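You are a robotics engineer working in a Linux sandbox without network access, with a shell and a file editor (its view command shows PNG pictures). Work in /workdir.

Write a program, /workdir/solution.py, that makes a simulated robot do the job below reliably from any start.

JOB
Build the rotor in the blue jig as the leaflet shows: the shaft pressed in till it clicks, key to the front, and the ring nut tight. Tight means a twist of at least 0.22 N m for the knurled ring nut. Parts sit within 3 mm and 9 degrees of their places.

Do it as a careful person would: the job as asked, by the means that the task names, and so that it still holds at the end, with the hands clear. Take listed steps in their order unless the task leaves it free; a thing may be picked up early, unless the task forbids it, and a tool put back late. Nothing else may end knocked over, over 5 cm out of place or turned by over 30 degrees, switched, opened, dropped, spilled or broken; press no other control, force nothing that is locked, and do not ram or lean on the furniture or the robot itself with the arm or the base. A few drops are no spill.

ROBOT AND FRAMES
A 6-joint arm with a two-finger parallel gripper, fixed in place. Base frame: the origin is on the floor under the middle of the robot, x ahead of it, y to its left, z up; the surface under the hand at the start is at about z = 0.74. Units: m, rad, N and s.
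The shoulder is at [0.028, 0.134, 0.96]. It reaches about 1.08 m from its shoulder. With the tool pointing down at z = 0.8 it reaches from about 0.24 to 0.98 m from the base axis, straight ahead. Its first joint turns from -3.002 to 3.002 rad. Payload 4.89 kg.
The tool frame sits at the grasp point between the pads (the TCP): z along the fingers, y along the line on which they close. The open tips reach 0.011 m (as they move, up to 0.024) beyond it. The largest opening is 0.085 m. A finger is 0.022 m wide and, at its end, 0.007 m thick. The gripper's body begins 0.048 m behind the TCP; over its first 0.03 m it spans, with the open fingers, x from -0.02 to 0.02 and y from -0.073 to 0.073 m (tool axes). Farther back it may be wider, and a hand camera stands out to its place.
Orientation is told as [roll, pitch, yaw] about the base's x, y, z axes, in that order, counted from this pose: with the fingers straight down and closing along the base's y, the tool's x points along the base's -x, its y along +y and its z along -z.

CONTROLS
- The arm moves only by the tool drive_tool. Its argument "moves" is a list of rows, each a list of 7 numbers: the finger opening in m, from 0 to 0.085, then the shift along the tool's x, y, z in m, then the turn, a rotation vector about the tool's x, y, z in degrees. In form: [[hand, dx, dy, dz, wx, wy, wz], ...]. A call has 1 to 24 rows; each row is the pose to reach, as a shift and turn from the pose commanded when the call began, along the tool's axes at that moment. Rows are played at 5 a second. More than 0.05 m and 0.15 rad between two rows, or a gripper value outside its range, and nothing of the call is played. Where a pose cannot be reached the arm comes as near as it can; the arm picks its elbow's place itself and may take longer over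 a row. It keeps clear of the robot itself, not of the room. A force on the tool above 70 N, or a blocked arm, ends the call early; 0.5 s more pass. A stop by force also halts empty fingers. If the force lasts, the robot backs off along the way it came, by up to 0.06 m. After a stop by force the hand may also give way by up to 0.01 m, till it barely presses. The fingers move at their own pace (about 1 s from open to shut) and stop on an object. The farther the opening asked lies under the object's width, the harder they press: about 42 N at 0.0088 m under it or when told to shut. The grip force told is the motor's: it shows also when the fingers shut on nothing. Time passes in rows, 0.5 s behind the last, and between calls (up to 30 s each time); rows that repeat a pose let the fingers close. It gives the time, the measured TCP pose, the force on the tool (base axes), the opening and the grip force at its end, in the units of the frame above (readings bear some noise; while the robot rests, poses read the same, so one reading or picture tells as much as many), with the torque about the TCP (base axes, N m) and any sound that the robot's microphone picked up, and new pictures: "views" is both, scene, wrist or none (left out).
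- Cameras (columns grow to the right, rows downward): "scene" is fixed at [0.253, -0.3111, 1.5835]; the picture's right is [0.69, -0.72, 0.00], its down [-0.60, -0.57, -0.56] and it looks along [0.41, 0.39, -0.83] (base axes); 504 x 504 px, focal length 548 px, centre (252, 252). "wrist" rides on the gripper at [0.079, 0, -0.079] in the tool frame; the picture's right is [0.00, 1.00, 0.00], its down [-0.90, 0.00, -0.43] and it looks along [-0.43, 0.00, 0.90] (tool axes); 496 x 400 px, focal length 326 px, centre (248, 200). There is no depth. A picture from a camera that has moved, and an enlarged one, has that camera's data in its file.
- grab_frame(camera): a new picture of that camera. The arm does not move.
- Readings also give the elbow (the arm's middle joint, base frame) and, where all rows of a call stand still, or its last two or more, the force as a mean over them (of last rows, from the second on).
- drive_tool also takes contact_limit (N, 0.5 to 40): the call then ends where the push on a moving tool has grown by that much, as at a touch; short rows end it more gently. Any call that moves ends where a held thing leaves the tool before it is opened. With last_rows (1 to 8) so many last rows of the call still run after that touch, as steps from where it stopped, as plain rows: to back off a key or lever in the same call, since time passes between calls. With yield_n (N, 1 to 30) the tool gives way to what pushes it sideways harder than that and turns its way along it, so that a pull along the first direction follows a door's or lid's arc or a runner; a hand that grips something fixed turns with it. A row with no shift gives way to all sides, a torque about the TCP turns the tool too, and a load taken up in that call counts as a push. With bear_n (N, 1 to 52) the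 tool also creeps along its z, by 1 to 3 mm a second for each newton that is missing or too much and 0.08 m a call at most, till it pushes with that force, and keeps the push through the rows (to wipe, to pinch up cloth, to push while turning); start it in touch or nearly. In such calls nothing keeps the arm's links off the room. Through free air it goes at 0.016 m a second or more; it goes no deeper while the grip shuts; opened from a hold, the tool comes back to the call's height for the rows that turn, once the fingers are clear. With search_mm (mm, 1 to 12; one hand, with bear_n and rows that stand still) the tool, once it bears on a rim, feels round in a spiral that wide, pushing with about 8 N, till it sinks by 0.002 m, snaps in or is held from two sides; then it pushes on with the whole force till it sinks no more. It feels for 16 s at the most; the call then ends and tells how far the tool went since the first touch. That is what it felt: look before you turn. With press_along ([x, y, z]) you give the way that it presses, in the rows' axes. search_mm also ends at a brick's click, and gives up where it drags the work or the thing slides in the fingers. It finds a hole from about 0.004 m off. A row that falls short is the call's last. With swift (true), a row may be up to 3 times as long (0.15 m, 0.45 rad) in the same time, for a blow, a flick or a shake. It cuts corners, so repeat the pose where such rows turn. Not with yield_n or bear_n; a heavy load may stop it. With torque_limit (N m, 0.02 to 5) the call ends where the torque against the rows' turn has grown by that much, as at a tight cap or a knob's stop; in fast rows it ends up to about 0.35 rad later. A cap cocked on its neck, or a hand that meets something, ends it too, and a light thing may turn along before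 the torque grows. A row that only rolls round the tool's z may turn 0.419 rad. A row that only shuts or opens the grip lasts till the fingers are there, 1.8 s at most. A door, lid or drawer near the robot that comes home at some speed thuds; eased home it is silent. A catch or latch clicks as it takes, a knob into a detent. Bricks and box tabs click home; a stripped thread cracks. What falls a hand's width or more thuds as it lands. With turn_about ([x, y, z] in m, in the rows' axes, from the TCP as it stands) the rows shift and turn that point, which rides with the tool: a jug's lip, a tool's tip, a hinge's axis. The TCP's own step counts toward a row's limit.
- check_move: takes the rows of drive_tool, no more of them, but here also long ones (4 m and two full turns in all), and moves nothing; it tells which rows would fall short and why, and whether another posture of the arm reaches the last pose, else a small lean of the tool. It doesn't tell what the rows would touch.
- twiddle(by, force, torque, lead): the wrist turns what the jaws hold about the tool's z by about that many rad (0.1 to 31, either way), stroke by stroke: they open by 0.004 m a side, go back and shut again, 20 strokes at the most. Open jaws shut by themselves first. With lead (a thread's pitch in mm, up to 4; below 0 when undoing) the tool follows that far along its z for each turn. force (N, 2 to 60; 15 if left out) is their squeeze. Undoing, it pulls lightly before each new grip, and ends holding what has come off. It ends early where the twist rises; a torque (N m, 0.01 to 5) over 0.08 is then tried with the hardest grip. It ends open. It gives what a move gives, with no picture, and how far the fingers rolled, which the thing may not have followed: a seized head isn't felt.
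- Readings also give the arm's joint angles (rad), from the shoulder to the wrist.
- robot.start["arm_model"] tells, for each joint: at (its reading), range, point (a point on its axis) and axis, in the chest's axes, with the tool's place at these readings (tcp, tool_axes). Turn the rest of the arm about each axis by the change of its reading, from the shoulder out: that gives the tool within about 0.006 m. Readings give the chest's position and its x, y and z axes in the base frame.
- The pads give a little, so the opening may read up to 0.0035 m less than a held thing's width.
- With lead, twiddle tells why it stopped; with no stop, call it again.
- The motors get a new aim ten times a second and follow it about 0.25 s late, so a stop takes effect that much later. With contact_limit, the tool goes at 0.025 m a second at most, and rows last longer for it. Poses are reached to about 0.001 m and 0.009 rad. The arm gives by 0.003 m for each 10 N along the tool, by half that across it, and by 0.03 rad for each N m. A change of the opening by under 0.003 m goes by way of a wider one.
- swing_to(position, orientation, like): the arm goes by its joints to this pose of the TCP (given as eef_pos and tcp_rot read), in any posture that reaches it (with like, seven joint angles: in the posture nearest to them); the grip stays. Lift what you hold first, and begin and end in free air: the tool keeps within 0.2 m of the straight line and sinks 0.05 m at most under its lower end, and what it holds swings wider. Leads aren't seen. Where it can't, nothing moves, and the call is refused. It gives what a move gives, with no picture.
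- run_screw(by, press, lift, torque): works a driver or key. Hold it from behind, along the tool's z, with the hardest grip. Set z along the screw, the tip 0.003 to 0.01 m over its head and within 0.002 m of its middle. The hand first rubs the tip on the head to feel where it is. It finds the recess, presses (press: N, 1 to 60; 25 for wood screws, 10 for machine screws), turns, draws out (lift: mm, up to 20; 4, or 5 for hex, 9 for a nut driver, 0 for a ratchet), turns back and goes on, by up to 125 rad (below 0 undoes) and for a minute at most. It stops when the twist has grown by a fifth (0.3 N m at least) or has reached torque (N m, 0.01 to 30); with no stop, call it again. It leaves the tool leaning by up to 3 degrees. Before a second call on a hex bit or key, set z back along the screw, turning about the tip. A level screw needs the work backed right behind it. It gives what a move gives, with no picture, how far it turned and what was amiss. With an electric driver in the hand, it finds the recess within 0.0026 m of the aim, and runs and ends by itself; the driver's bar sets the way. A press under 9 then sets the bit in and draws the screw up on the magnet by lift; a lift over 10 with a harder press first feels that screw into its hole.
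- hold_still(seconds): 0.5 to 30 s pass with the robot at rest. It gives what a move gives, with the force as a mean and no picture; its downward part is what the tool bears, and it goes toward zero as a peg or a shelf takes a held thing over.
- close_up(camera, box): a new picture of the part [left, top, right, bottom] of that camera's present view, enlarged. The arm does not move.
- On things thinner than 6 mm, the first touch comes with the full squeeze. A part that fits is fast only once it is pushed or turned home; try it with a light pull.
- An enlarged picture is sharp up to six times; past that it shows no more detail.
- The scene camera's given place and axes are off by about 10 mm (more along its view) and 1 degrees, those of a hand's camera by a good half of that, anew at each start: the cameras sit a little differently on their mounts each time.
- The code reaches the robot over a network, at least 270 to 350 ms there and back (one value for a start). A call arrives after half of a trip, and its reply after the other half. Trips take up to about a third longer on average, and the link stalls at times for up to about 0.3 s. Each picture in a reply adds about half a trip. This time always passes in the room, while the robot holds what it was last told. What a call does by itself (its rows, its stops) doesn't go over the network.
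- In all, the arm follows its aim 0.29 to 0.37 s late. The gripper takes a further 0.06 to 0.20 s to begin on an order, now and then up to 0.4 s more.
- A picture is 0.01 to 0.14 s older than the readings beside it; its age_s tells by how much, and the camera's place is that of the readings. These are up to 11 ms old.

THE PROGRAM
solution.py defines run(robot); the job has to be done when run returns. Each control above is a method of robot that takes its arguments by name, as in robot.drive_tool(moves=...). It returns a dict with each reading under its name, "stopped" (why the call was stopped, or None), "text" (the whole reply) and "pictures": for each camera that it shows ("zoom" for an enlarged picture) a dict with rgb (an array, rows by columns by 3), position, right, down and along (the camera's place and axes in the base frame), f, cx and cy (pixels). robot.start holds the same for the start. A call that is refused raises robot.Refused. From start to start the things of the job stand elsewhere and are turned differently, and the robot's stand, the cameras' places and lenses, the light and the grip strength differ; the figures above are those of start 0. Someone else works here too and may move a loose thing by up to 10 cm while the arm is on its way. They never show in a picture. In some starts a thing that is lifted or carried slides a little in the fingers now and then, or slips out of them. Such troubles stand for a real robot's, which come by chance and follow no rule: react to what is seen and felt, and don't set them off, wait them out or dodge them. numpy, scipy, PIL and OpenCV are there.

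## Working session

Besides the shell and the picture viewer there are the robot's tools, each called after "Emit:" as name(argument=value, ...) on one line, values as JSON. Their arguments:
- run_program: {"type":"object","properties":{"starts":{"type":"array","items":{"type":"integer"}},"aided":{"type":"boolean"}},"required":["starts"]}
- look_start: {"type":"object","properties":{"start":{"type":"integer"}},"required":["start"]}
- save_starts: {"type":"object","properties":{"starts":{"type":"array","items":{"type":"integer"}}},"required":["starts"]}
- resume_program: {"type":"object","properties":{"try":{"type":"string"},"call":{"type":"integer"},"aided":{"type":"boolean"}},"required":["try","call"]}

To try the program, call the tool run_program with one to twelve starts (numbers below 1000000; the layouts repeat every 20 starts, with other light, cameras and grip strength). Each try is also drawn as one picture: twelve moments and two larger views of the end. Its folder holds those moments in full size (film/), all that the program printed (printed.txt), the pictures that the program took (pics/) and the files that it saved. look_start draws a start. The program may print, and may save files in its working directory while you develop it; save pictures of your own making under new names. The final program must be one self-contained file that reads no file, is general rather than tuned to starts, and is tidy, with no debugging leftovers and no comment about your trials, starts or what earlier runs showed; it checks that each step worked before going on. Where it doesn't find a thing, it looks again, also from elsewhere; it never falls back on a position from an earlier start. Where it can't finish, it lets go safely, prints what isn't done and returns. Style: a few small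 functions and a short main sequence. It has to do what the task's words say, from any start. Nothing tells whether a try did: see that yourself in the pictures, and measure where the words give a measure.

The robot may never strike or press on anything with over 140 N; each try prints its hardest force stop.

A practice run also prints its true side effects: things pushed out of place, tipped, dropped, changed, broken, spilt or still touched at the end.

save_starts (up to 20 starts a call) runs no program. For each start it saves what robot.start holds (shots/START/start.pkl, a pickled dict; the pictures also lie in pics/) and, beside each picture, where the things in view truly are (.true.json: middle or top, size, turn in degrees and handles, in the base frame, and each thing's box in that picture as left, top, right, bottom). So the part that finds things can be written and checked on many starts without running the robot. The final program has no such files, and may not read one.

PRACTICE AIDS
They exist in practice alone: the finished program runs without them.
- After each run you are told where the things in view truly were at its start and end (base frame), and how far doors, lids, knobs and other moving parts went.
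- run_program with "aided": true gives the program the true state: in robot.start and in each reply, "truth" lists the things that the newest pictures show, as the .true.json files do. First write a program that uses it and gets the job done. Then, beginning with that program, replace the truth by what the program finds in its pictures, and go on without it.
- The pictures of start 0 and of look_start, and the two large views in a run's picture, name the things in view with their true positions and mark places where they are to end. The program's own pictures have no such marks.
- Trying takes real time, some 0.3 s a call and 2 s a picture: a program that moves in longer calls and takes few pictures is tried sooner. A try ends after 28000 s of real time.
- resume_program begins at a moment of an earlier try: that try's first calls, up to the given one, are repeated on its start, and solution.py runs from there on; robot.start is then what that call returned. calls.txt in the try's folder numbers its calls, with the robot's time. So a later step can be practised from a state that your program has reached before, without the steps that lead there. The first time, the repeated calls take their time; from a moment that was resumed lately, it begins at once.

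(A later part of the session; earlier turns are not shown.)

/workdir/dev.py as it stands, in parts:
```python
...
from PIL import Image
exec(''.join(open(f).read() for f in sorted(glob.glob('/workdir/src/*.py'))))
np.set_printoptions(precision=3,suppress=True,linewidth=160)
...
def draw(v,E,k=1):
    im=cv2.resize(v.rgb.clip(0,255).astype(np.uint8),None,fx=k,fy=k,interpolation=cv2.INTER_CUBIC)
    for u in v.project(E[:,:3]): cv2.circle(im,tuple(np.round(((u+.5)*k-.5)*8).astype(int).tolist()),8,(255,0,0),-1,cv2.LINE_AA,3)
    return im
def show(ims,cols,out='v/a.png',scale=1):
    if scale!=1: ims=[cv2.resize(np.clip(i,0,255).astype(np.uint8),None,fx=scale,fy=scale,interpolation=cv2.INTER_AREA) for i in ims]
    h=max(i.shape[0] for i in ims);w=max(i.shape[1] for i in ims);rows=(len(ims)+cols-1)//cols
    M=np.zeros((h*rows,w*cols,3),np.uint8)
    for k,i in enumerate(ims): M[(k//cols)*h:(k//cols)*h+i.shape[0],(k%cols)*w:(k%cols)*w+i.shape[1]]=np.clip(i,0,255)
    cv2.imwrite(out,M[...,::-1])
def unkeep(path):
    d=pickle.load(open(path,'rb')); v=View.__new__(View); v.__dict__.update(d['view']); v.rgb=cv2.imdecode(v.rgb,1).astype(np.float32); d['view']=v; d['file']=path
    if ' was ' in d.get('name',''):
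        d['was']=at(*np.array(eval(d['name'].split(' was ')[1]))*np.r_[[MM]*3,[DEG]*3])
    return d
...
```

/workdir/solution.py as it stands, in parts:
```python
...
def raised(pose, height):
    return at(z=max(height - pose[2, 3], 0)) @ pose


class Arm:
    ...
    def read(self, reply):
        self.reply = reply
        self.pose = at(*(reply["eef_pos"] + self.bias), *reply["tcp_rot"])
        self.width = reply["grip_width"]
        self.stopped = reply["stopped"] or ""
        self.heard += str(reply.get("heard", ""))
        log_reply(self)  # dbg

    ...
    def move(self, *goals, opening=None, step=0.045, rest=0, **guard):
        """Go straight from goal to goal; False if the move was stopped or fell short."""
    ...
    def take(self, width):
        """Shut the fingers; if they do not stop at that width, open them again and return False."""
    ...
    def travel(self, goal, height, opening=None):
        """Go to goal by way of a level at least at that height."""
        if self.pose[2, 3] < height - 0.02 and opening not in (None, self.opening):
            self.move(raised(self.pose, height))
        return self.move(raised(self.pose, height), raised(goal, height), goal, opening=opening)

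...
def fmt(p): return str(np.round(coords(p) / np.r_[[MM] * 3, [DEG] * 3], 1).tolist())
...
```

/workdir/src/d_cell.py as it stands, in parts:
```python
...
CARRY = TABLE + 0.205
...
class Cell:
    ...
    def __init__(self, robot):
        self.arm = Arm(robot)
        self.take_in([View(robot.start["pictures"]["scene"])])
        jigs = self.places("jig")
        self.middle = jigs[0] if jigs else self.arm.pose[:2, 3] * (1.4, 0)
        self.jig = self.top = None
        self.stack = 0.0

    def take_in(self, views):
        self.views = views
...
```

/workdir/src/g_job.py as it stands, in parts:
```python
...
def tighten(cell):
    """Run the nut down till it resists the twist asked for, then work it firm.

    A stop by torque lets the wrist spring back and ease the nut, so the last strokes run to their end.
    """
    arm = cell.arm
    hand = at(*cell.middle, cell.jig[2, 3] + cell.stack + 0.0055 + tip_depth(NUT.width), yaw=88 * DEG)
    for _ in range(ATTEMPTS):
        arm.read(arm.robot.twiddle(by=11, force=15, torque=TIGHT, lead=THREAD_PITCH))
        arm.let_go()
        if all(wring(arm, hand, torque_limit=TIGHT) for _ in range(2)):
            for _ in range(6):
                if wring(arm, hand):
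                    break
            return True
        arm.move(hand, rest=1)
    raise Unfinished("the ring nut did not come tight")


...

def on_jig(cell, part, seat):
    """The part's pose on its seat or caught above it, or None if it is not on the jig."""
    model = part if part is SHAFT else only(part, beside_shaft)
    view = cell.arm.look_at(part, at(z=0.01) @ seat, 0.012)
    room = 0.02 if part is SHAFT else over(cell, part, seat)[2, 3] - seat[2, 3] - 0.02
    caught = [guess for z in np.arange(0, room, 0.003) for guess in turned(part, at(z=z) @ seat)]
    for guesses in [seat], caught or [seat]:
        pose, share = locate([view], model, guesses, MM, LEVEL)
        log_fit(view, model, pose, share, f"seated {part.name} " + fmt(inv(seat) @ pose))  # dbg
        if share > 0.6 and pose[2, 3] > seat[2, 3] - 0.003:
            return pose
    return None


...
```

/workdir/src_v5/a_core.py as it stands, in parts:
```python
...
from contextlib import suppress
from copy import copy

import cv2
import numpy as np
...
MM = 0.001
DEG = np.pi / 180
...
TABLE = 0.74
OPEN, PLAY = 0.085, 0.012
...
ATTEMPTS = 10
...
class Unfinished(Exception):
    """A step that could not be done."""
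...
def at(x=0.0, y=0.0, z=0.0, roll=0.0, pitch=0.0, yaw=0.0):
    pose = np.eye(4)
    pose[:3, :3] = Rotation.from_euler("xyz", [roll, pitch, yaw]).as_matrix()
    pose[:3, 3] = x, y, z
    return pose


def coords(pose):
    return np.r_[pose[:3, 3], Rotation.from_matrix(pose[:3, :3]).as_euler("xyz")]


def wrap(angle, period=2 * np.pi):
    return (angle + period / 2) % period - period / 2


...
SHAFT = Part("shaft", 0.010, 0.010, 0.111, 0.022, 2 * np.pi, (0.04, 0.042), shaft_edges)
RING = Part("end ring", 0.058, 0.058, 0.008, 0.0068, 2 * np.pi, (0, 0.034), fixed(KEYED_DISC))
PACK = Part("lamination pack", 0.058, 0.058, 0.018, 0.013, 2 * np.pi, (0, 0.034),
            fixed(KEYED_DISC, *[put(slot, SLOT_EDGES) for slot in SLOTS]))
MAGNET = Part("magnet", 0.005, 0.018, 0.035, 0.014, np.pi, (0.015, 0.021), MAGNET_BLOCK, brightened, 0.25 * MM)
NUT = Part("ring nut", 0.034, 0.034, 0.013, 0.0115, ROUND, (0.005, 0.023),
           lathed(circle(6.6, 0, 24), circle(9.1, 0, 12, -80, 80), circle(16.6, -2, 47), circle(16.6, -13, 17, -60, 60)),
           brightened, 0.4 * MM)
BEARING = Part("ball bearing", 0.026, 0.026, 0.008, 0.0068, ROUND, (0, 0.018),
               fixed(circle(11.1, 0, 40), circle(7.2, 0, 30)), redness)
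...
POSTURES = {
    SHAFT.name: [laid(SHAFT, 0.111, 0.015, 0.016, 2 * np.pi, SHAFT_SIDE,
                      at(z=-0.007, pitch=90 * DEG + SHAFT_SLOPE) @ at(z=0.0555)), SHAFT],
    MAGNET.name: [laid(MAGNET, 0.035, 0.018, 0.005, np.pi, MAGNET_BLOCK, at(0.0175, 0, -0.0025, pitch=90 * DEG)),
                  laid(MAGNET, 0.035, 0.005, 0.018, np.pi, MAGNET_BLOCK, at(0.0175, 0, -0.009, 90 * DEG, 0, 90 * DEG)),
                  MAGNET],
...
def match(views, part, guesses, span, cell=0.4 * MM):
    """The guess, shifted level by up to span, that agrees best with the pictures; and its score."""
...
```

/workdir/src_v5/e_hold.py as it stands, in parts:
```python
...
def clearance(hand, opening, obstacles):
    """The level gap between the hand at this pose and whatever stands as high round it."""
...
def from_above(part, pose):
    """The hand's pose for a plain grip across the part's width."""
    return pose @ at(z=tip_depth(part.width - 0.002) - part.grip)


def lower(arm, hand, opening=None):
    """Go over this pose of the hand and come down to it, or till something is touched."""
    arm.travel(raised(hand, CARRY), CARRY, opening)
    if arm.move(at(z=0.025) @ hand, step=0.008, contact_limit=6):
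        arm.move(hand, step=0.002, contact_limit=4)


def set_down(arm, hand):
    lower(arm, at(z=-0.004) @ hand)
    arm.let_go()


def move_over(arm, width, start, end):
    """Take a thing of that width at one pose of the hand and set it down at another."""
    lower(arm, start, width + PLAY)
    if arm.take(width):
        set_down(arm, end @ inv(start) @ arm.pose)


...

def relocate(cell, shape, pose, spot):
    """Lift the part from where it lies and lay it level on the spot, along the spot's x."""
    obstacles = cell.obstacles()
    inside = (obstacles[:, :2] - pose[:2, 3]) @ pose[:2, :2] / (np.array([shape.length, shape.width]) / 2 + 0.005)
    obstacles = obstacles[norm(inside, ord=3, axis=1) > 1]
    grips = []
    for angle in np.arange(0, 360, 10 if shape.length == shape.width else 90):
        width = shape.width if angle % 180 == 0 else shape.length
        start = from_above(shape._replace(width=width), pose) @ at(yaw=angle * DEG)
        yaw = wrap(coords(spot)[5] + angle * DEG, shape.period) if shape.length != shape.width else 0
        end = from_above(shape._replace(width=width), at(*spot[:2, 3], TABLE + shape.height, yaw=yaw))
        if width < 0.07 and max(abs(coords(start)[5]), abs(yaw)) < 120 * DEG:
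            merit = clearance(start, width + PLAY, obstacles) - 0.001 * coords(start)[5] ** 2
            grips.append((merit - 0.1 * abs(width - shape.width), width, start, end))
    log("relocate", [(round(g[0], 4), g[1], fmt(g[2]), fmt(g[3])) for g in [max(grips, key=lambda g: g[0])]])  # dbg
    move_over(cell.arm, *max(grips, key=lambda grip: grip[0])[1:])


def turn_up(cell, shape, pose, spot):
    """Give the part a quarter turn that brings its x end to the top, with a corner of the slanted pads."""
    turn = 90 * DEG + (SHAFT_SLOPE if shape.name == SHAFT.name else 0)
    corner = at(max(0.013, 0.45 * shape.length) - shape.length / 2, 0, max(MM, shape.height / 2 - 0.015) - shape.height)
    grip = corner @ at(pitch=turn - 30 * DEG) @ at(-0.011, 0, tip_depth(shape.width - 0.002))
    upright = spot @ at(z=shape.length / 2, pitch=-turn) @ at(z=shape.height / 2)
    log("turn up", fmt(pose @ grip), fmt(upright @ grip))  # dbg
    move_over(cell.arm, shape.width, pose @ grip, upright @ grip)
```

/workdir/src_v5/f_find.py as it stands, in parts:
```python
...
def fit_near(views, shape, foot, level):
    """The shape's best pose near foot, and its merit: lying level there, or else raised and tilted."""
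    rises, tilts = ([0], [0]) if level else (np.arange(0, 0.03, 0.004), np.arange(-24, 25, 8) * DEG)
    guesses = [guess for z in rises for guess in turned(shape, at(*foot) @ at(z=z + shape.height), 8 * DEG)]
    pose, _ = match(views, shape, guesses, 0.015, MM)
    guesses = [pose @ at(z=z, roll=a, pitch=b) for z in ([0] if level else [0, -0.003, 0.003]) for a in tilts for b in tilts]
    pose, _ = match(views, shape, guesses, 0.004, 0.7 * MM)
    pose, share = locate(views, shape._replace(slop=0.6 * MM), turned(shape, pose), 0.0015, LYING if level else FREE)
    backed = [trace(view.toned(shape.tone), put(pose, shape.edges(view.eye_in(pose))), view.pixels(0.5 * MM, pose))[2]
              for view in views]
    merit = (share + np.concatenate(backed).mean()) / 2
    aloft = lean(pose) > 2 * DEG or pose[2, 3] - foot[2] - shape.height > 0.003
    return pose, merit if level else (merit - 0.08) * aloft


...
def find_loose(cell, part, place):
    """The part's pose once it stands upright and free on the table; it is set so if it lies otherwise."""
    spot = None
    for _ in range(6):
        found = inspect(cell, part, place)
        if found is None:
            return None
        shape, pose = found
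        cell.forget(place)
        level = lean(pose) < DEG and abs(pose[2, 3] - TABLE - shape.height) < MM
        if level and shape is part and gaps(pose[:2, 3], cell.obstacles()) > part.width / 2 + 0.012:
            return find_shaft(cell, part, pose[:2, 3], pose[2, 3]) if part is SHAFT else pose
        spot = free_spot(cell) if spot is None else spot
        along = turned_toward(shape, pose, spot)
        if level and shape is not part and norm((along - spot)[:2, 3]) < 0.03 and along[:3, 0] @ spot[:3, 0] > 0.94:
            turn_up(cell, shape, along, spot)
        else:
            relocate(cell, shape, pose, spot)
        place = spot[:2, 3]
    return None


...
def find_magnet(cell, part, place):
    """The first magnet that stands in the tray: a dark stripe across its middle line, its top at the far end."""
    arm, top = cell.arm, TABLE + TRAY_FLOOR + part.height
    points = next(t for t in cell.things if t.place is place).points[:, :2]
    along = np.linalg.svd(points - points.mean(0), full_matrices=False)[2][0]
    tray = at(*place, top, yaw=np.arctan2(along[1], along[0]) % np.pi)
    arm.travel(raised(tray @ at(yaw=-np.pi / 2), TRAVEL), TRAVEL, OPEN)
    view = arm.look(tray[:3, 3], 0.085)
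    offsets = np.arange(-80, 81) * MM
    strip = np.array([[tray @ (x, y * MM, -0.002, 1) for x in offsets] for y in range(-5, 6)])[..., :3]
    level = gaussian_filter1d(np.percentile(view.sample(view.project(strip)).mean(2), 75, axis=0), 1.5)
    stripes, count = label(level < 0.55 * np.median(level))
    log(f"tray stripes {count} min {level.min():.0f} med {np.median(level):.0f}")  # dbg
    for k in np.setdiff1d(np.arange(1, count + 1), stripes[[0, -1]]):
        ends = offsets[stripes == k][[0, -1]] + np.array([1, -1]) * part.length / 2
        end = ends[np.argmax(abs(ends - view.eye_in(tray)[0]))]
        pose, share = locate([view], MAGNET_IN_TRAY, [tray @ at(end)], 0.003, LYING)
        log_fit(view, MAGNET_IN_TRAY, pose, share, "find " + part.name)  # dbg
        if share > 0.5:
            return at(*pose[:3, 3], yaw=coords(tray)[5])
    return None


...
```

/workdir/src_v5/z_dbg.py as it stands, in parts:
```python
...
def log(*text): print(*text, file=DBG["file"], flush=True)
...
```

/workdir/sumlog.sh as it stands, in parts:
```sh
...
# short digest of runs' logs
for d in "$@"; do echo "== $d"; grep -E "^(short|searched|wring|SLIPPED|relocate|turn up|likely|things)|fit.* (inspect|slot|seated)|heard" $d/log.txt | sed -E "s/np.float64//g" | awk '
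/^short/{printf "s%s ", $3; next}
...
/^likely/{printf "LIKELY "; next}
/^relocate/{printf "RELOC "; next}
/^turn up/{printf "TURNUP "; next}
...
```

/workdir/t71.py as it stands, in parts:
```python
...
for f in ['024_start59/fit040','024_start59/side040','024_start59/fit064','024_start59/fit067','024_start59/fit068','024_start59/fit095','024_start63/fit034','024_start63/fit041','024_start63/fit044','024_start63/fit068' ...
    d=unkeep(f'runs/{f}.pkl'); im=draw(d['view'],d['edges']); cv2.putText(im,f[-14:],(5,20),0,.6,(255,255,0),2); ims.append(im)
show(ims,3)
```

View /workdir/v/a.png

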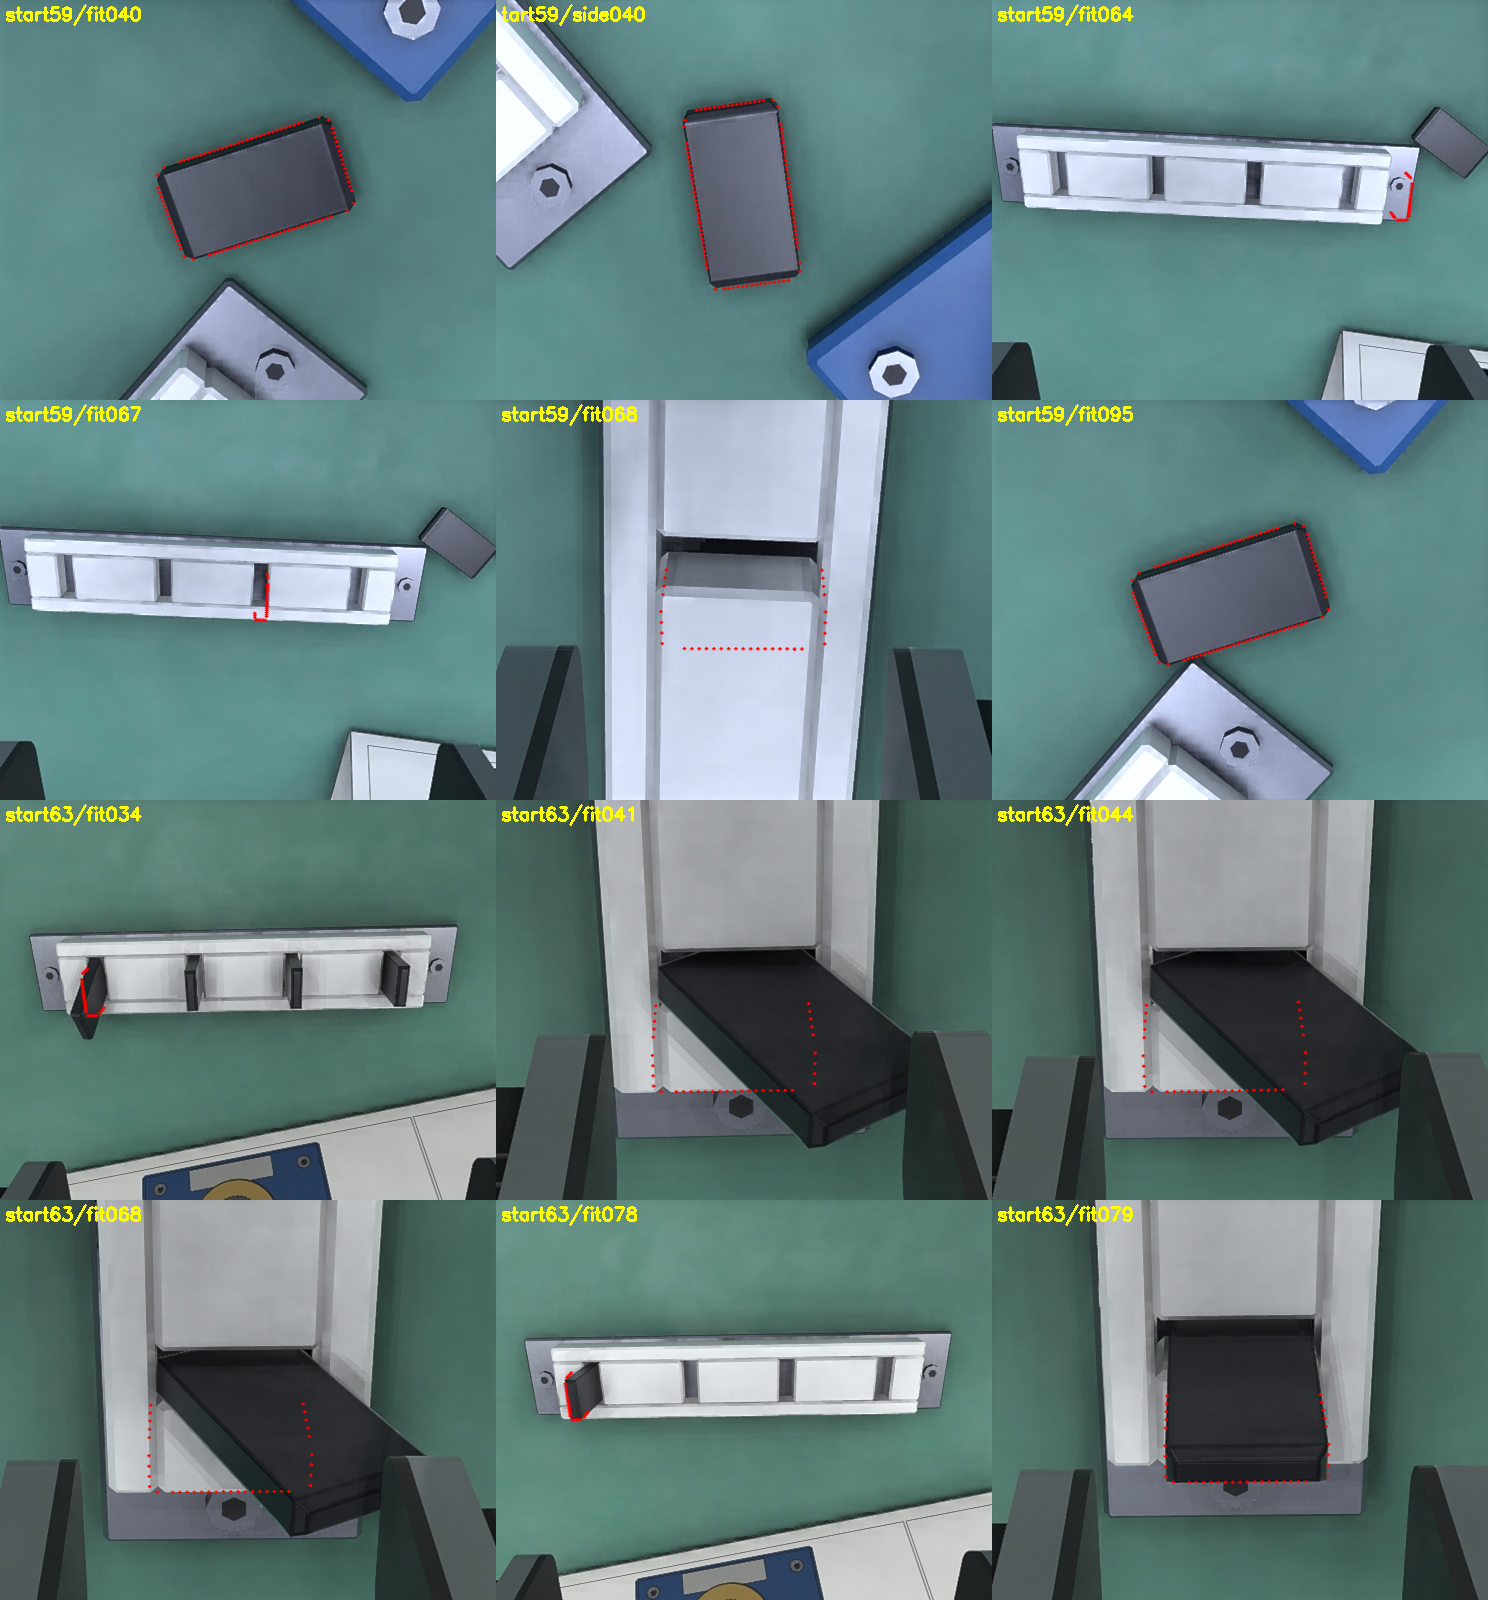

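```bash
cd /workdir && python3 - <<'E'
import glob,re,numpy as np
rows=[]
for f in sorted(glob.glob('runs/02[234]_start*/log.txt')):
    L=[l for l in open(f) if not l.startswith('   t=')]
    r=None
    for i,l in enumerate(L):
        m=re.match(r'tray stripes (\d+) min (\d+) med (\d+)',l)
        if m: r=int(m[2])/int(m[3])
        if 'find magnet' in l:
            s=float(l.split('share')[1]); n=[x for x in L[i+1:i+3] if 'near magnet' in x]
            rows.append((f[5:16],l[:6],round(r,2),s,float(n[0].split('share')[1]) if n else None))
good=[r for r in rows if r[4] and r[4]>0.8]
print(len(good),'good ratio',np.percentile([r[2] for r in good],[0,5,50,95,100]),'share',np.sort([r[3] for r in good])[:12],'near',np.sort([r[4] for r in good])[:12])
for r in rows:
    if not(r[4] and r[4]>0.8): print(r,end=' ')
print()
import collections
near=collections.defaultdict(list)
for f in sorted(glob.glob('runs/02[234]_start*/log.txt')):
    for l in open(f):
        m=re.match(r'fit\d+ near ([a-z ]+):.*share ([0-9.]+)',l)
        if m: near[m[1]].append(float(m[2]))
for k,v in near.items(): print(k,len(v),np.sort(v)[:22])
E
awk '/fit047/{f=1} f{print} /fit054/{exit}' runs/024_start70/log.txt | grep -v "^   t=" | cut -c1-230
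```

```text
142 good ratio [0.26 0.27 0.3  0.33 0.34] share [0.73 0.76 0.79 0.83 0.83 0.83 0.83 0.83 0.83 0.83 0.86 0.86] near [0.81 0.89 0.89 0.89 0.89 0.91 0.91 0.92 0.92 0.92 0.92 0.92]
('022_start31', 'fit041', 0.29, 0.77, 0.8) ('022_start31', 'fit044', 0.29, 0.73, 0.53) ('022_start31', 'fit047', 0.3, 0.73, 0.78) ('022_start31', 'fit053', 0.3, 0.73, 0.72) ('022_start31', 'fit056', 0.3, 0.77, 0.75) ('022_start31', 'fit059', 0.32, 0.77, 0.5) ('022_start31', 'fit062', 0.29, 0.83, 0.78) ('024_start59', 'fit064', 0.54, 0.7, 0.14) ('024_start59', 'fit067', 0.47, 0.69, 0.46) ('024_start59', 'fit070', 0.5, 0.54, 0.38) ('024_start59', 'fit073', 0.48, 0.55, 0.45) ('024_start59', 'fit076', 0.53, 0.27, None) ('024_start59', 'fit077', 0.53, 0.66, 0.33) ('024_start59', 'fit080', 0.46, 0.68, 0.31) ('024_start59', 'fit083', 0.53, 0.74, 0.19) ('024_start59', 'fit086', 0.48, 0.69, 0.36) ('024_start59', 'fit089', 0.5, 0.49, None) ('024_start59', 'fit090', 0.5, 0.76, 0.22) ('024_start59', 'fit093', 0.55, 0.4, None) ('024_start59', 'fit094', 0.53, 0.45, None) ('024_start63', 'fit034', 0.29, 0.39, None) ('024_start63', 'fit040', 0.28, 0.55, 0.47) ('024_start63', 'fit043', 0.28, 0.53, 0.58) ('024_start63', 'fit046', 0.29, 0.42, None) ('024_start63', 'fit051', 0.27, 0.52, 0.46) ('024_start63', 'fit054', 0.27, 0.52, 0.5) ('024_start63', 'fit057', 0.26, 0.52, 0.53) ('024_start63', 'fit060', 0.29, 0.48, None) ('024_start63', 'fit064', 0.28, 0.55, 0.5) ('024_start63', 'fit067', 0.28, 0.57, 0.61) ('024_start63', 'fit070', 0.29, 0.42, None) ('024_start63', 'fit071', 0.28, 0.45, None) ('024_start63', 'fit074', 0.28, 0.5, None) ('024_start63', 'fit075', 0.27, 0.52, 0.56) 
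shaft 36 [0.82 0.84 0.84 0.84 0.85 0.85 0.86 0.86 0.87 0.88 0.88 0.88 0.88 0.89
 0.89 0.89 0.9  0.91 0.91 0.91 0.91 0.92]
end ring 79 [0.   0.   0.   0.55 0.73 0.79 0.84 0.84 0.86 0.86 0.87 0.87 0.87 0.87
 0.87 0.87 0.88 0.88 0.9  0.9  0.9  0.9 ]
lamination pack 87 [0.   0.01 0.01 0.04 0.05 0.16 0.62 0.88 0.9  0.92 0.92 0.92 0.92 0.92
 0.93 0.93 0.94 0.94 0.94 0.94 0.95 0.95]
magnet 171 [0.14 0.19 0.22 0.31 0.33 0.36 0.38 0.45 0.46 0.46 0.47 0.5  0.5  0.5
 0.53 0.53 0.56 0.58 0.61 0.72 0.75 0.78]
ring nut 36 [0.   0.84 0.85 0.85 0.85 0.86 0.86 0.86 0.87 0.88 0.88 0.88 0.89 0.89
 0.89 0.9  0.9  0.9  0.9  0.9  0.9  0.9 ]
ball bearing 36 [1. 1. 1. 1. 1. 1. 1. 1. 1. 1. 1. 1. 1. 1. 1. 1. 1. 1. 1. 1. 1. 1.]
fit047 inspect end ring level=True posture 0 of [1.0, 0.31, 0.28]: [682.7, 243.6, 748.0, -0.0, -0.0, 56.0] share 1.00
grip [682.7, 243.6, 760.9, 0.0, 0.0, -60.0] clearance 0.015
fit048 near end ring: [682.9, 243.9, 748.0, -0.0, 0.0, 56.2] share 0.94
fit049 held end ring [-0.4, 0.0, -13.1, -0.2, 0.1, 116.5] was [-0.2, 0.0, -13.2, -0.2, 0.1, 116.1]: [731.0, 89.8, 881.6, 0.1, -0.0, -179.1] share 0.99
at mouth [-0.29 -0.06 -0.84 -2.45]
short by 0.1 [-0.39  0.04 46.96 -2.45]
fit050 seated end ring [1.3, -0.0, 3.2, 0.0, -0.0, 0.1]: [729.6, 90.1, 839.1, 0.0, 0.0, -179.7] share 0.71
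grip [729.6, 90.1, 852.0, 0.0, 0.0, 0.0] clearance 0.015
fit051 near end ring: [729.1, 90.3, 839.1, 0.0, 0.0, -179.8] share 0.55
fit052 held end ring [0.2, 0.0, -14.8, 0.1, 0.0, -179.7] was [-1.5, 0.0, -12.2, 0.1, -0.0, -179.7]: [731.6, 89.8, 879.9, -0.0, 0.1, -179.7] share 0.95
at mouth [ 0.37 -0.06 -0.14 -0.13]
short by 0.6 [ 0.02 -0.16 46.46 -0.13]
fit053 seated end ring [0.6, 0.1, 2.1, 0.0, -0.0, -0.1]: [730.3, 90.0, 838.0, 0.0, 0.0, -179.9] share 0.78
fit054 inspect ring nut level=True posture 0 of [0.98, 0.85, 0.39]: [583.1, -138.0, 753.0, -0.0, -0.0, -0.0] share 0.98
```

```bash
cd /workdir && python3 - <<'E'
import glob,re,numpy as np,collections
z=collections.defaultdict(list)
for f in sorted(glob.glob('runs/02[234]_start*/log.txt')):
    for l in open(f):
        m=re.match(r'fit\d+ seated ([a-z ]+) (\[.*?\]): (\[.*?\]) share ([0-9.]+)',l)
        if m and float(m[4])>0.6:
            d=eval(m[2]); p=eval(m[3]); z[m[1],round((p[2]-d[2]))].append((d[2],d[0],float(m[4])))
for k,v in z.items(): v=np.array(v); print(k,len(v),'dz',np.percentile(v[:,0],[0,10,50,90,100]).round(1),'dx',np.percentile(v[:,1],[0,50,100]).round(1),'share',np.percentile(v[:,2],[0,10,50]).round(2))
E
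cat > t72.py <<'E'
from dev import *
ims=[]
for f in ['024_start70/fit050','024_start70/fit051','024_start70/fit053','024_start62/fit044','024_start59/fit105','024_start60/fit048']:
    d=unkeep(f'runs/{f}.pkl'); im=draw(d['view'],d['edges']); cv2.putText(im,f[-14:]+d['name'][:16],(5,20),0,.6,(255,255,0),2); ims.append(im)
show(ims,3)
E
python3 t72.py
```

```text
('shaft', 869) 36 dz [0.  0.4 0.6 0.9 1.2] dx [-0.2  0.1  0.5] share [0.92 0.94 0.95]
('end ring', 792) 36 dz [0.6 0.9 1.2 1.6 2. ] dx [0.  0.4 0.8] share [0.83 0.89 0.94]
('lamination pack', 810) 36 dz [0.5 0.6 0.8 1.  1.3] dx [-0.2  0.2  0.6] share [0.95 0.96 0.98]
('lamination pack', 828) 37 dz [ 0.3  0.4  0.6  0.9 42.1] dx [-3.6  0.1  0.7] share [0.77 0.93 0.97]
('end ring', 836) 36 dz [1.2 1.3 1.5 1.9 3.2] dx [0.  0.6 1.3] share [0.71 0.79 0.86]
('ring nut', 849) 35 dz [-0.1  0.2  0.6  0.9  1. ] dx [0.  0.3 0.6] share [0.81 0.84 0.86]
('ball bearing', 857) 35 dz [0.  0.2 0.4 0.6 0.8] dx [0.  0.4 0.9] share [1. 1. 1.]
```

View /workdir/v/a.png

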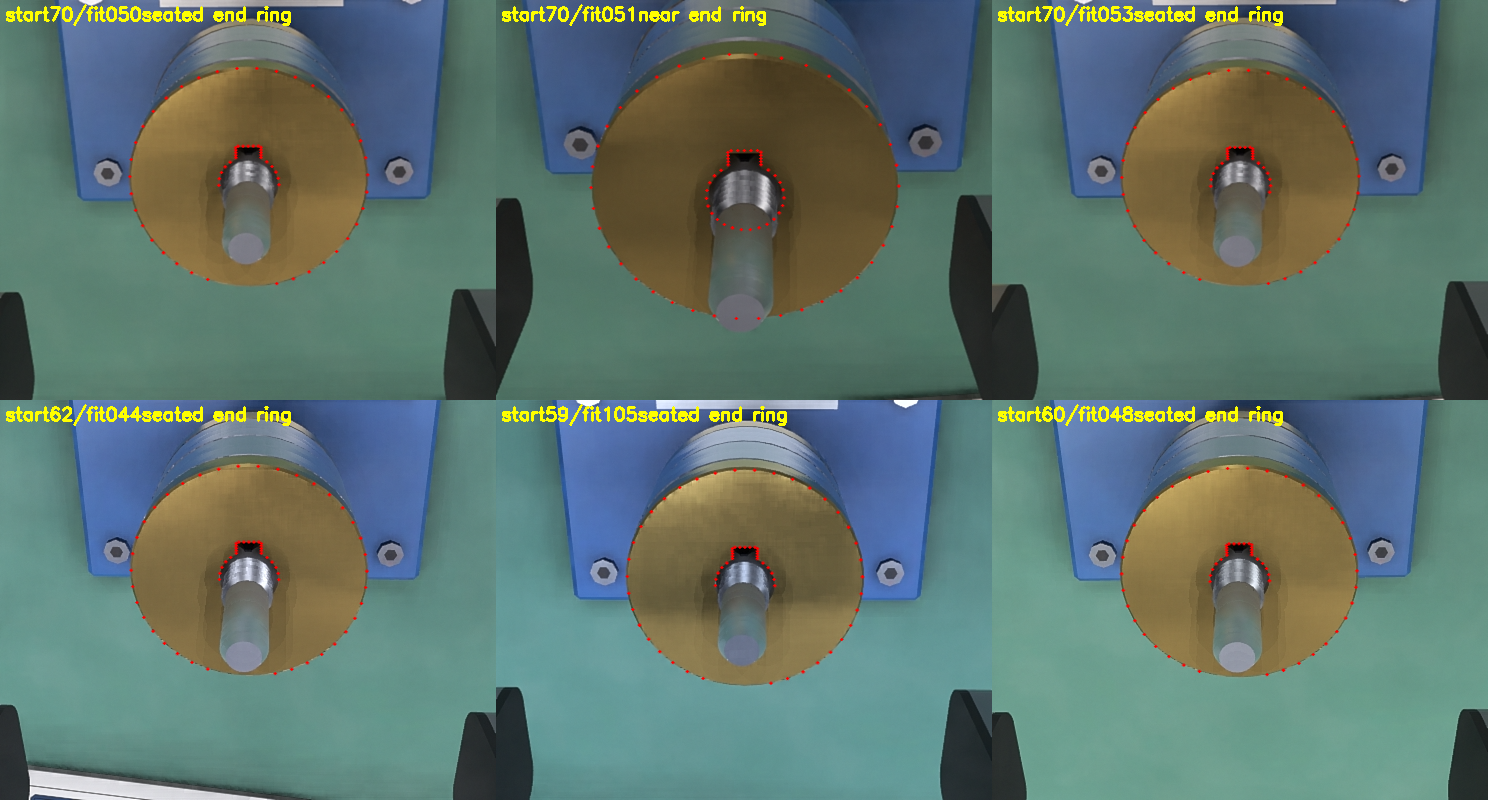

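```bash
cd /workdir && cat > t73.py <<'E'
from dev import *
import collections,re
P={p.name:p for p in (SHAFT,RING,PACK,NUT,BEARING)}
z=collections.defaultdict(list)
for run in sorted(glob.glob('runs/02[34]_start*')):
    for l in open(run+'/log.txt'):
        m=re.match(r'(fit\d+) seated ([a-z ]+) (\[.*?\]): (\[.*?\]) share ([0-9.]+)',l)
        if m and float(m[5])>0.6:
            d=unkeep(f'{run}/{m[1]}.pkl'); part=P[m[2]]; v=d['view']; pose=d['pose']
            seat=pose@inv(at(*np.array(eval(m[3]))*np.r_[[MM]*3,[DEG]*3]))
            ray=(pose[:3,3]-v.eye)
            t=(seat[:2,3]-v.eye[:2])@ray[:2]/(ray[:2]@ray[:2])
            z[m[2],round(seat[2,3]*1000)].append(((pose-seat)[2,3]*1000,(v.eye[2]+t*ray[2]-seat[2,3])*1000))
for k,v in z.items(): v=np.array(v); print(k,len(v),'dz',np.percentile(v[:,0],[0,10,50,90,100]).round(1),'on axis',np.percentile(v[:,1],[0,10,50,90,100]).round(1))
E
python3 t73.py
```

```text
('shaft', 869) 24 dz [0.  0.4 0.5 0.9 1.2] on axis [0.1 0.2 0.5 0.6 0.7]
('end ring', 792) 24 dz [0.6 0.8 1.1 1.5 1.6] on axis [-0.4 -0.2  0.1  0.6  1. ]
('lamination pack', 810) 24 dz [0.5 0.5 0.7 1.  1.3] on axis [-0.4 -0.2  0.3  0.7  0.8]
('lamination pack', 828) 24 dz [0.3 0.3 0.6 0.9 1. ] on axis [-0.8 -0.4  0.3  1.1  1.8]
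('end ring', 836) 25 dz [1.2 1.2 1.5 2.  3.2] on axis [-0.5 -0.   0.2  1.   1.5]
('ring nut', 849) 24 dz [-0.1  0.2  0.5  0.9  1. ] on axis [-0.7 -0.3 -0.   0.3  0.6]
('ball bearing', 857) 24 dz [-0.   0.2  0.4  0.6  0.6] on axis [-1.1 -0.8 -0.4  0.1  0.4]
```

```bash
cd /workdir && ls harness; cat harness/recover.py; cat harness/inject.py; grep -n "mount\|^camera" runs/024_start63/log.txt runs/024_start59/log.txt; grep -n -B6 -A3 "SLIPPED" runs/024_start63/log.txt | head -24 | cut -c1-220
```

```text
collect.py
inject.py
nut.py
nut2.py
nut3.py
nut4.py
recover.py


def run(robot):
    robot = Dropper(robot)
    cell = Cell(robot)
    arm = cell.arm
    calibrate(cell)
    J = cell.jig
    seats = {SHAFT.name: J @ at(z=SHAFT_RISE), MAGNET.name: J @ at(z=0.049) @ SLOTS[0]}
    plan = robot.rng.choice([[SHAFT, MAGNET], [MAGNET, NUT], [NUT, RING], [PACK, SHAFT], [MAGNET, BEARING]])
    for part in plan:
        seat = seats.get(part.name, J @ at(z=0.02))
        try:
            pose = find(cell, part)
        except Unfinished:
            print("NOT FOUND", part.name); continue
        others = [p for p in cell.places(part.name) if norm(p - pose[:2, 3]) > 0.02]
        for k in range(3):
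            try:
                held = pick(cell, part, pose, seat)
                if held is None:
                    print("PICK FAILED", part.name)
                else:
                    robot.armed = True
                    goal = over(cell, part, turned_toward(part, seat, held)) @ inv(held) @ at(0.03, 0.06)
                    arm.travel(goal, goal[2, 3] + 0.01)
            except Slipped:
                pass
            robot.armed, arm.taken_at = False, None
            t0 = arm.reply["t"]
            pose = None
            for again in range(2):
                cell.survey()
                state = {t["name"] + str(t["centre"]): (np.round(np.array(t["centre"]) - np.r_[cell.middle, TABLE], 3).tolist(), t["tilt"]) for v in cell.views for t in v.truth if part.name.split()[-1] in t["name"] and (part is not RING or "end" in t["name"]) and not (part is MAGNET and t["centre"][2] == 0.761 and t["tilt"] == 0)}
                log("DROP", part.name, list(state.values()))
                try:
                    for place in cell.places("stand") if part is SHAFT else []:
                        pose = find_shaft(cell, part, place)
                    for place in likely_places(cell, part) if pose is None else []:
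                        if all(norm(place - p) > 0.02 for p in others) and (pose := find_loose(cell, part, place)) is not None:
                            break
                    break
                except Slipped:
                    log("SLIPPED"); arm.taken_at = None
            log("RESULT", part.name, None if pose is None else fmt(pose))
            print(part.name, list(state.values()), "->", None if pose is None else "ok", round(arm.reply["t"] - t0))
            if pose is None:
                break
    withdraw(arm)


import random
class Dropper:
    """Practice only: opens the fingers in mid-carry."""
    def __init__(self, robot):
        self.robot, self.armed, self.rng = robot, False, random.Random(int(abs(float(np.sum(robot.start["pictures"]["wrist"]["rgb"], dtype=np.int64)))))
    def __getattr__(self, name):
        return getattr(self.robot, name)
    def drive_tool(self, moves, **kw):
        if self.armed and len(moves) > 5 and moves[0][0] == 0 and "contact_limit" not in kw and moves[1][3] < -0.01:
            self.armed = False
            k = self.rng.randint(2, len(moves) - 1)
            rows = [list(r) for r in moves[:k + 4]]
            for r in rows[k:]:
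                r[0] = self.width + 0.012
            reply = dict(self.robot.drive_tool(moves=rows))
            reply["stopped"] = "the held thing left the tool (INJECTED at row %d of %d)" % (k, len(moves))
            return reply
        reply = self.robot.drive_tool(moves=moves, **kw)
        self.width = reply["grip_width"]
        return reply
runs/024_start63/log.txt:23:mount [ -4.27   4.49  -0.14  -2.37 -10.14   9.8 ] jig [579.5, -9.8, 777.8, -0.0, 0.0, 180.0] rms 0.40
runs/024_start63/log.txt:24:camera [-76.8, 0.0, 79.2, 154.5, -0.0, 90.0] bias [-0.48 -0.36 -0.  ] res 0.14
runs/024_start63/log.txt:498:   t=1193.5 [579.3, -10.7, 864.6, -0.1, 0.0, 85.9] F[0.1, 0.8, -0.7] M[0.0, 0.0, -0.42] w=33.8 g=43.8 stopped in row 2: the torque grew by the amount asked; the commanded pose is now the measu 
runs/024_start63/log.txt:507:   t=1204.0 [579.4, -10.1, 864.0, 0.0, 0.0, 86.4] F[-0.3, 1.0, -0.4] M[0.0, 0.0, -0.39] w=33.6 g=43.4 stopped in row 2: the torque grew by the amount asked; the commanded pose is now the measu 
runs/024_start59/log.txt:23:mount [ 2.25  8.18 -6.3  -0.61  4.63 -6.82] jig [579.1, -109.3, 777.8, -0.0, -0.0, -179.9] rms 0.45
runs/024_start59/log.txt:24:camera [-77.6, 0.0, 78.4, 154.6, 0.0, 90.0] bias [-0.62  0.53 -0.  ] res 0.18
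runs/024_start59/log.txt:516:   t=1369.4 [579.2, -109.5, 864.9, -0.2, 0.1, 81.0] F[-0.1, -0.1, 0.6] M[-0.01, 0.02, -0.23] w=33.7 g=30.5 stopped in row 2: the torque grew by the amount asked; the commanded pose is now the measu 
runs/024_start59/log.txt:521:   t=1375.6 [579.6, -109.4, 863.9, -0.1, 0.1, 79.2] F[0.1, 0.2, 0.4] M[0.03, 0.01, -0.26] w=33.8 g=30.7 stopped in row 3: the torque grew by the amount asked; the commanded pose is now the measu 
126-   t=268.9 [641.5, -294.0, 814.3, -0.2, 0.0, 90.3] F[0.1, -0.3, 0.4] M[0.01, -0.02, -0.01] w=30.0 g=0.0  
127-fit032 near magnet: [639.5, -292.6, 779.0, -0.0, -0.0, 90.0] share 1.00
128-   t=271.5 [639.7, -290.5, 789.1, -0.2, 0.0, 90.3] F[1.1, 0.7, 0.3] M[-0.02, 0.0, 0.01] w=30.0 g=0.0  
129-   t=273.5 [639.7, -290.5, 789.2, -0.2, 0.0, 90.0] F[0.5, 0.2, 0.1] M[-0.03, -0.04, -0.04] w=18.1 g=43.5  
130-   t=276.4 [613.2, -131.4, 929.4, -0.2, 0.2, 66.3] F[0.4, 0.3, -0.1] M[0.09, 0.01, 0.0] w=0.2 g=35.9 stopped in row 11: the held thing left the tool; the commanded pose is now the measured on {'heard': 'thud'}
131-   t=278.4 [613.9, -136.0, 930.0, -0.4, 0.2, 66.9] F[-0.4, -0.1, -0.5] M[0.01, -0.02, 0.0] w=29.8 g=0.0  
132:SLIPPED magnet
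133-   t=282.1 [594.0, 3.9, 913.4, 0.1, 0.0, 0.2] F[0.6, 1.1, 0.1] M[0.03, 0.0, 0.0] w=29.8 g=0.0  
134-fit033 slot ridge 0.8 rim [0.3, 0.1, 0.0, -0.0, -0.0, 0.0]: [594.4, 5.3, 827.8, -0.0, -0.0, 45.1] share 1.00
135-   t=284.4 [592.7, 5.0, 1076.7, 0.1, -0.1, 0.2] F[0.6, -0.8, 0.1] M[-0.03, 0.07, 0.02] w=29.8 g=0.1  
--
253-   t=515.2 [636.9, -155.7, 815.7, -0.3, -0.3, -89.8] F[0.8, 0.2, 0.2] M[0.01, -0.01, 0.01] w=29.7 g=0.1  
254-fit062 near magnet: [639.7, -156.9, 779.0, 0.0, 0.0, 90.0] share 1.00
255-   t=517.9 [641.3, -159.6, 788.2, -0.2, -0.3, -89.8] F[-0.3, -0.7, 0.5] M[0.01, 0.01, 0.04] w=29.7 g=0.1  
256-   t=519.9 [641.2, -159.4, 788.2, -0.4, -0.3, -90.3] F[-2.3, 0.6, -0.5] M[0.0, 0.08, 0.01] w=18.0 g=44.0  
257-   t=523.6 [567.0, 1.6, 927.1, -0.2, -0.7, -45.3] F[1.1, -0.3, -0.7] M[0.04, -0.01, 0.0] w=0.0 g=35.4 stopped in row 14: the held thing left the tool; the commanded pose is now the measured on {'heard': 'thud'}
258-   t=525.3 [567.0, 1.4, 927.3, -0.2, -0.6, -45.3] F[-0.6, 0.2, 0.1] M[-0.01, -0.04, -0.06] w=29.9 g=0.1  
259:SLIPPED magnet
260-   t=528.5 [564.2, 5.0, 914.9, 0.0, -0.1, -0.2] F[0.3, -0.2, -0.3] M[-0.02, 0.0, 0.02] w=29.9 g=0.1  
261-fit063 slot ridge 0.8 rim [0.5, -0.1, 0.0, -0.0, 0.0, -0.8]: [564.4, 5.4, 827.8, -0.0, 0.0, 134.3] share 1.00
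262-   t=530.7 [566.5, 5.7, 1076.9, -0.0, -0.3, -0.2] F[-0.4, -0.9, 0.8] M[0.0, -0.05, -0.02] w=29.9 g=0.1  
--
313-   t=657.7 [607.2, -109.0, 764.0, 0.0, 0.1, 107.5] F[-0.6, -0.5, 0.4] M[0.0, 0.01, 0.0] w=29.6 g=0.0  
314-   t=659.7 [607.2, -109.0, 764.2, 0.0, 0.1, 107.5] F[-0.8, -0.1, 0.1] M[0.0, 0.0, -0.02] w=18.1 g=43.2  
```

```bash
cd /workdir && cp -r src src_v6 && python3 - <<'E'
def sub(p,*pairs):
    p='/workdir/src/'+p; s=open(p).read()
    for old,new in pairs:
        assert s.count(old)==1,old
        s=s.replace(old,new)
    open(p,'w').write(s)
sub('a_core.py',('from copy import copy\n','from copy import copy\nfrom itertools import product\n'))
sub('d_cell.py',('''        self.stack = 0.0
''','''        self.stack = 0.0
        self.missed_grips = []
'''))
sub('e_hold.py',
('''    """Go over this pose of the hand and come down to it, or till something is touched."""
    arm.travel(raised(hand, CARRY), CARRY, opening)
    if arm.move(at(z=0.025) @ hand, step=0.008, contact_limit=6):
''','''    """Come down to this pose of the hand, at last in the plane of the pads, or till something is touched."""
    near = at(*0.025 * ((0, 0, 1) - hand[2, 1] * hand[:3, 1])) @ hand
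    arm.travel(raised(near, CARRY), CARRY, opening)
    if arm.move(near, step=0.008, contact_limit=6):
'''),
('''    """Take a thing of that width at one pose of the hand and set it down at another."""
    lower(arm, start, width + PLAY)
    if arm.take(width):
        set_down(arm, end @ inv(start) @ arm.pose)
''','''    """Take a thing of that width at one pose of the hand and set it down at another; False if it was missed."""
    lower(arm, start, width + PLAY)
    if not arm.take(width):
        return False
    set_down(arm, end @ inv(start) @ arm.pose)
    return True
'''))
s=open('/workdir/src/e_hold.py').read()
a=s.index('def relocate'); b=s.index('def turn_up')
s=s[:a]+'''def transfers(shape, pose, spot):
    """The ways to take the part and lay it level along the spot's x: width, and the hand's first and last pose."""
    oblong = shape.length != shape.width
    for angle, slide in product(range(0, 360, 90 if oblong else 10), (0, -0.007, 0.007)):
        across = shape._replace(width=shape.length) if angle % 180 else shape
        yaw = oblong * wrap(coords(spot)[5] + angle * DEG, shape.period)
        start = from_above(across, pose @ at(yaw=angle * DEG) @ at(slide))
        end = from_above(across, at(*spot[:2, 3], TABLE + shape.height, yaw=yaw) @ at(slide))
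        if across.width < 0.07 and max(abs(coords(start)[5]), abs(yaw)) < 120 * DEG:
            yield across.width, start, end


def relocate(cell, shape, pose, spot):
    """Move the part to the spot, by the roomiest grip that has not missed before; where it lies then."""
    obstacles = cell.obstacles()
    inside = (obstacles[:, :2] - pose[:2, 3]) @ pose[:2, :2] / (np.array([shape.length, shape.width]) / 2 + 0.005)
    obstacles = obstacles[norm(inside, ord=3, axis=1) > 1]

    def merit(transfer):
        width, start, _ = transfer
        misses = sum(abs(start[:3, 0] @ grip[:3, 0]) > 0.8 and norm((start - grip)[:3, 3]) < 0.005
                     for grip in cell.missed_grips)
        return (clearance(start, width + PLAY, obstacles) - 0.02 * misses - 0.001 * coords(start)[5] ** 2
                - 0.1 * abs(width - shape.width) - 0.4 * abs((inv(start) @ pose)[0, 3]))

    width, start, end = max(transfers(shape, pose, spot), key=merit)
    log("relocate", round(merit((width, start, end)), 4), width, fmt(start), fmt(end))  # dbg
    if move_over(cell.arm, width, start, end):
        return spot[:2, 3]
    log("MISSED")  # dbg
    cell.missed_grips.append(start)
    return pose[:2, 3]


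'''+s[b:]
open('/workdir/src/e_hold.py','w').write(s)
sub('f_find.py',
('''    for _ in range(6):
        found''','''    for _ in range(ATTEMPTS):
        found'''),
('''            turn_up(cell, shape, along, spot)
        else:
            relocate(cell, shape, pose, spot)
        place = spot[:2, 3]
''','''            turn_up(cell, shape, along, spot)
            place = spot[:2, 3]
        else:
            place = relocate(cell, shape, pose, spot)
'''),
('np.arange(-24, 25, 8) * DEG','np.arange(-32, 33, 8) * DEG'),
('''        if share > 0.5:
            return at(*pose[:3, 3], yaw=coords(tray)[5])''','''        if share > 0.65 and level[stripes == k].min() < 0.41 * np.median(level):
            return at(*pose[:3, 3], yaw=coords(tray)[5])'''))
sub('g_job.py',
('''def on_jig(cell, part, seat):''','''def onto_axis(view, pose, seat):
    """A pose close to the seat's axis, moved onto it along the line of sight, where a fit is least sure."""
    ray, offset = pose[:3, 3] - view.eye, (seat - pose)[:2, 3]
    return at(*ray * (offset @ ray[:2]) / (ray[:2] @ ray[:2])) @ pose if norm(offset) < 0.002 else pose


def on_jig(cell, part, seat):'''),
('''seat[2, 3] - 0.003:
            return pose
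''','''seat[2, 3] - 0.003:
            return onto_axis(view, pose, seat)
'''))
E
./build.sh
cat > harness/inject2.py <<'E'


import random
class Dropper:
    """Practice only: opens the fingers in mid-carry."""
    def __init__(self, robot):
        self.robot, self.armed, self.rng = robot, False, random.Random(int(abs(float(np.sum(robot.start["pictures"]["wrist"]["rgb"], dtype=np.int64)))))
    def __getattr__(self, name):
        return getattr(self.robot, name)
    def drive_tool(self, moves, **kw):
        if self.armed and len(moves) > 5 and moves[0][0] == 0 and "contact_limit" not in kw and moves[1][3] < -0.01:
            self.armed = False
            k = self.rng.randint(*ROWS(len(moves)))
            rows = [list(r) for r in moves[:k + 4]]
            for r in rows[k:]:
                r[0] = self.width + 0.012
            reply = dict(self.robot.drive_tool(moves=rows))
            reply["stopped"] = "the held thing left the tool (INJECTED at row %d of %d)" % (k, len(moves))
            return reply
        reply = self.robot.drive_tool(moves=moves, **kw)
        self.width = reply["grip_width"]
        return reply

ROWS = lambda n: (0, 4)
QUOTA = {MAGNET.name: 4}
_pick, _run = pick, run
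def pick(cell, part, pose, seat):
    held = _pick(cell, part, pose, seat)
    if held is not None and QUOTA.get(part.name, 0) > 0:
        QUOTA[part.name] -= 1
        cell.arm.robot.armed = True
    return held
_stack = stack
def stack(cell, part):
    if cell.stack > 0.04:
        raise Unfinished("MAGNETS ALL IN")
    _stack(cell, part)
def run(robot):
    _run(Dropper(robot))
E
cat harness/inject2.py >> solution.py; python3 -m py_compile solution.py; sed -i 's/\^(short|searched/^(MISSED|short|searched/; s/^\/^relocate\/{printf "RELOC "; next}/\/^relocate\/{printf "RELOC "; next}\n\/^MISSED\/{printf "MISSED "; next}/' sumlog.sh; cat > t74.py <<'E'
from dev import *
for name,shapes in POSTURES.items():
    for sh in shapes:
        for sy in (90,-90):
            for yaw in range(0,360,15):
                T=list(transfers(sh,at(.6,0,TABLE+sh.height,yaw=yaw*DEG),at(.4,.1,TABLE,yaw=sy*DEG)))
                assert T,(name,yaw)
                for w,s,e in T:
                    p=e@inv(s)@at(.6,0,TABLE+sh.height,yaw=yaw*DEG)
                    assert norm(p[:3,3]-(.4,.1,TABLE+sh.height))<1e-6
                    if sh.length!=sh.width: assert abs(wrap(coords(p)[5]-sy*DEG,sh.period))<1e-6
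print('ok')
E
python3 t74.py
```

```text
ok
```

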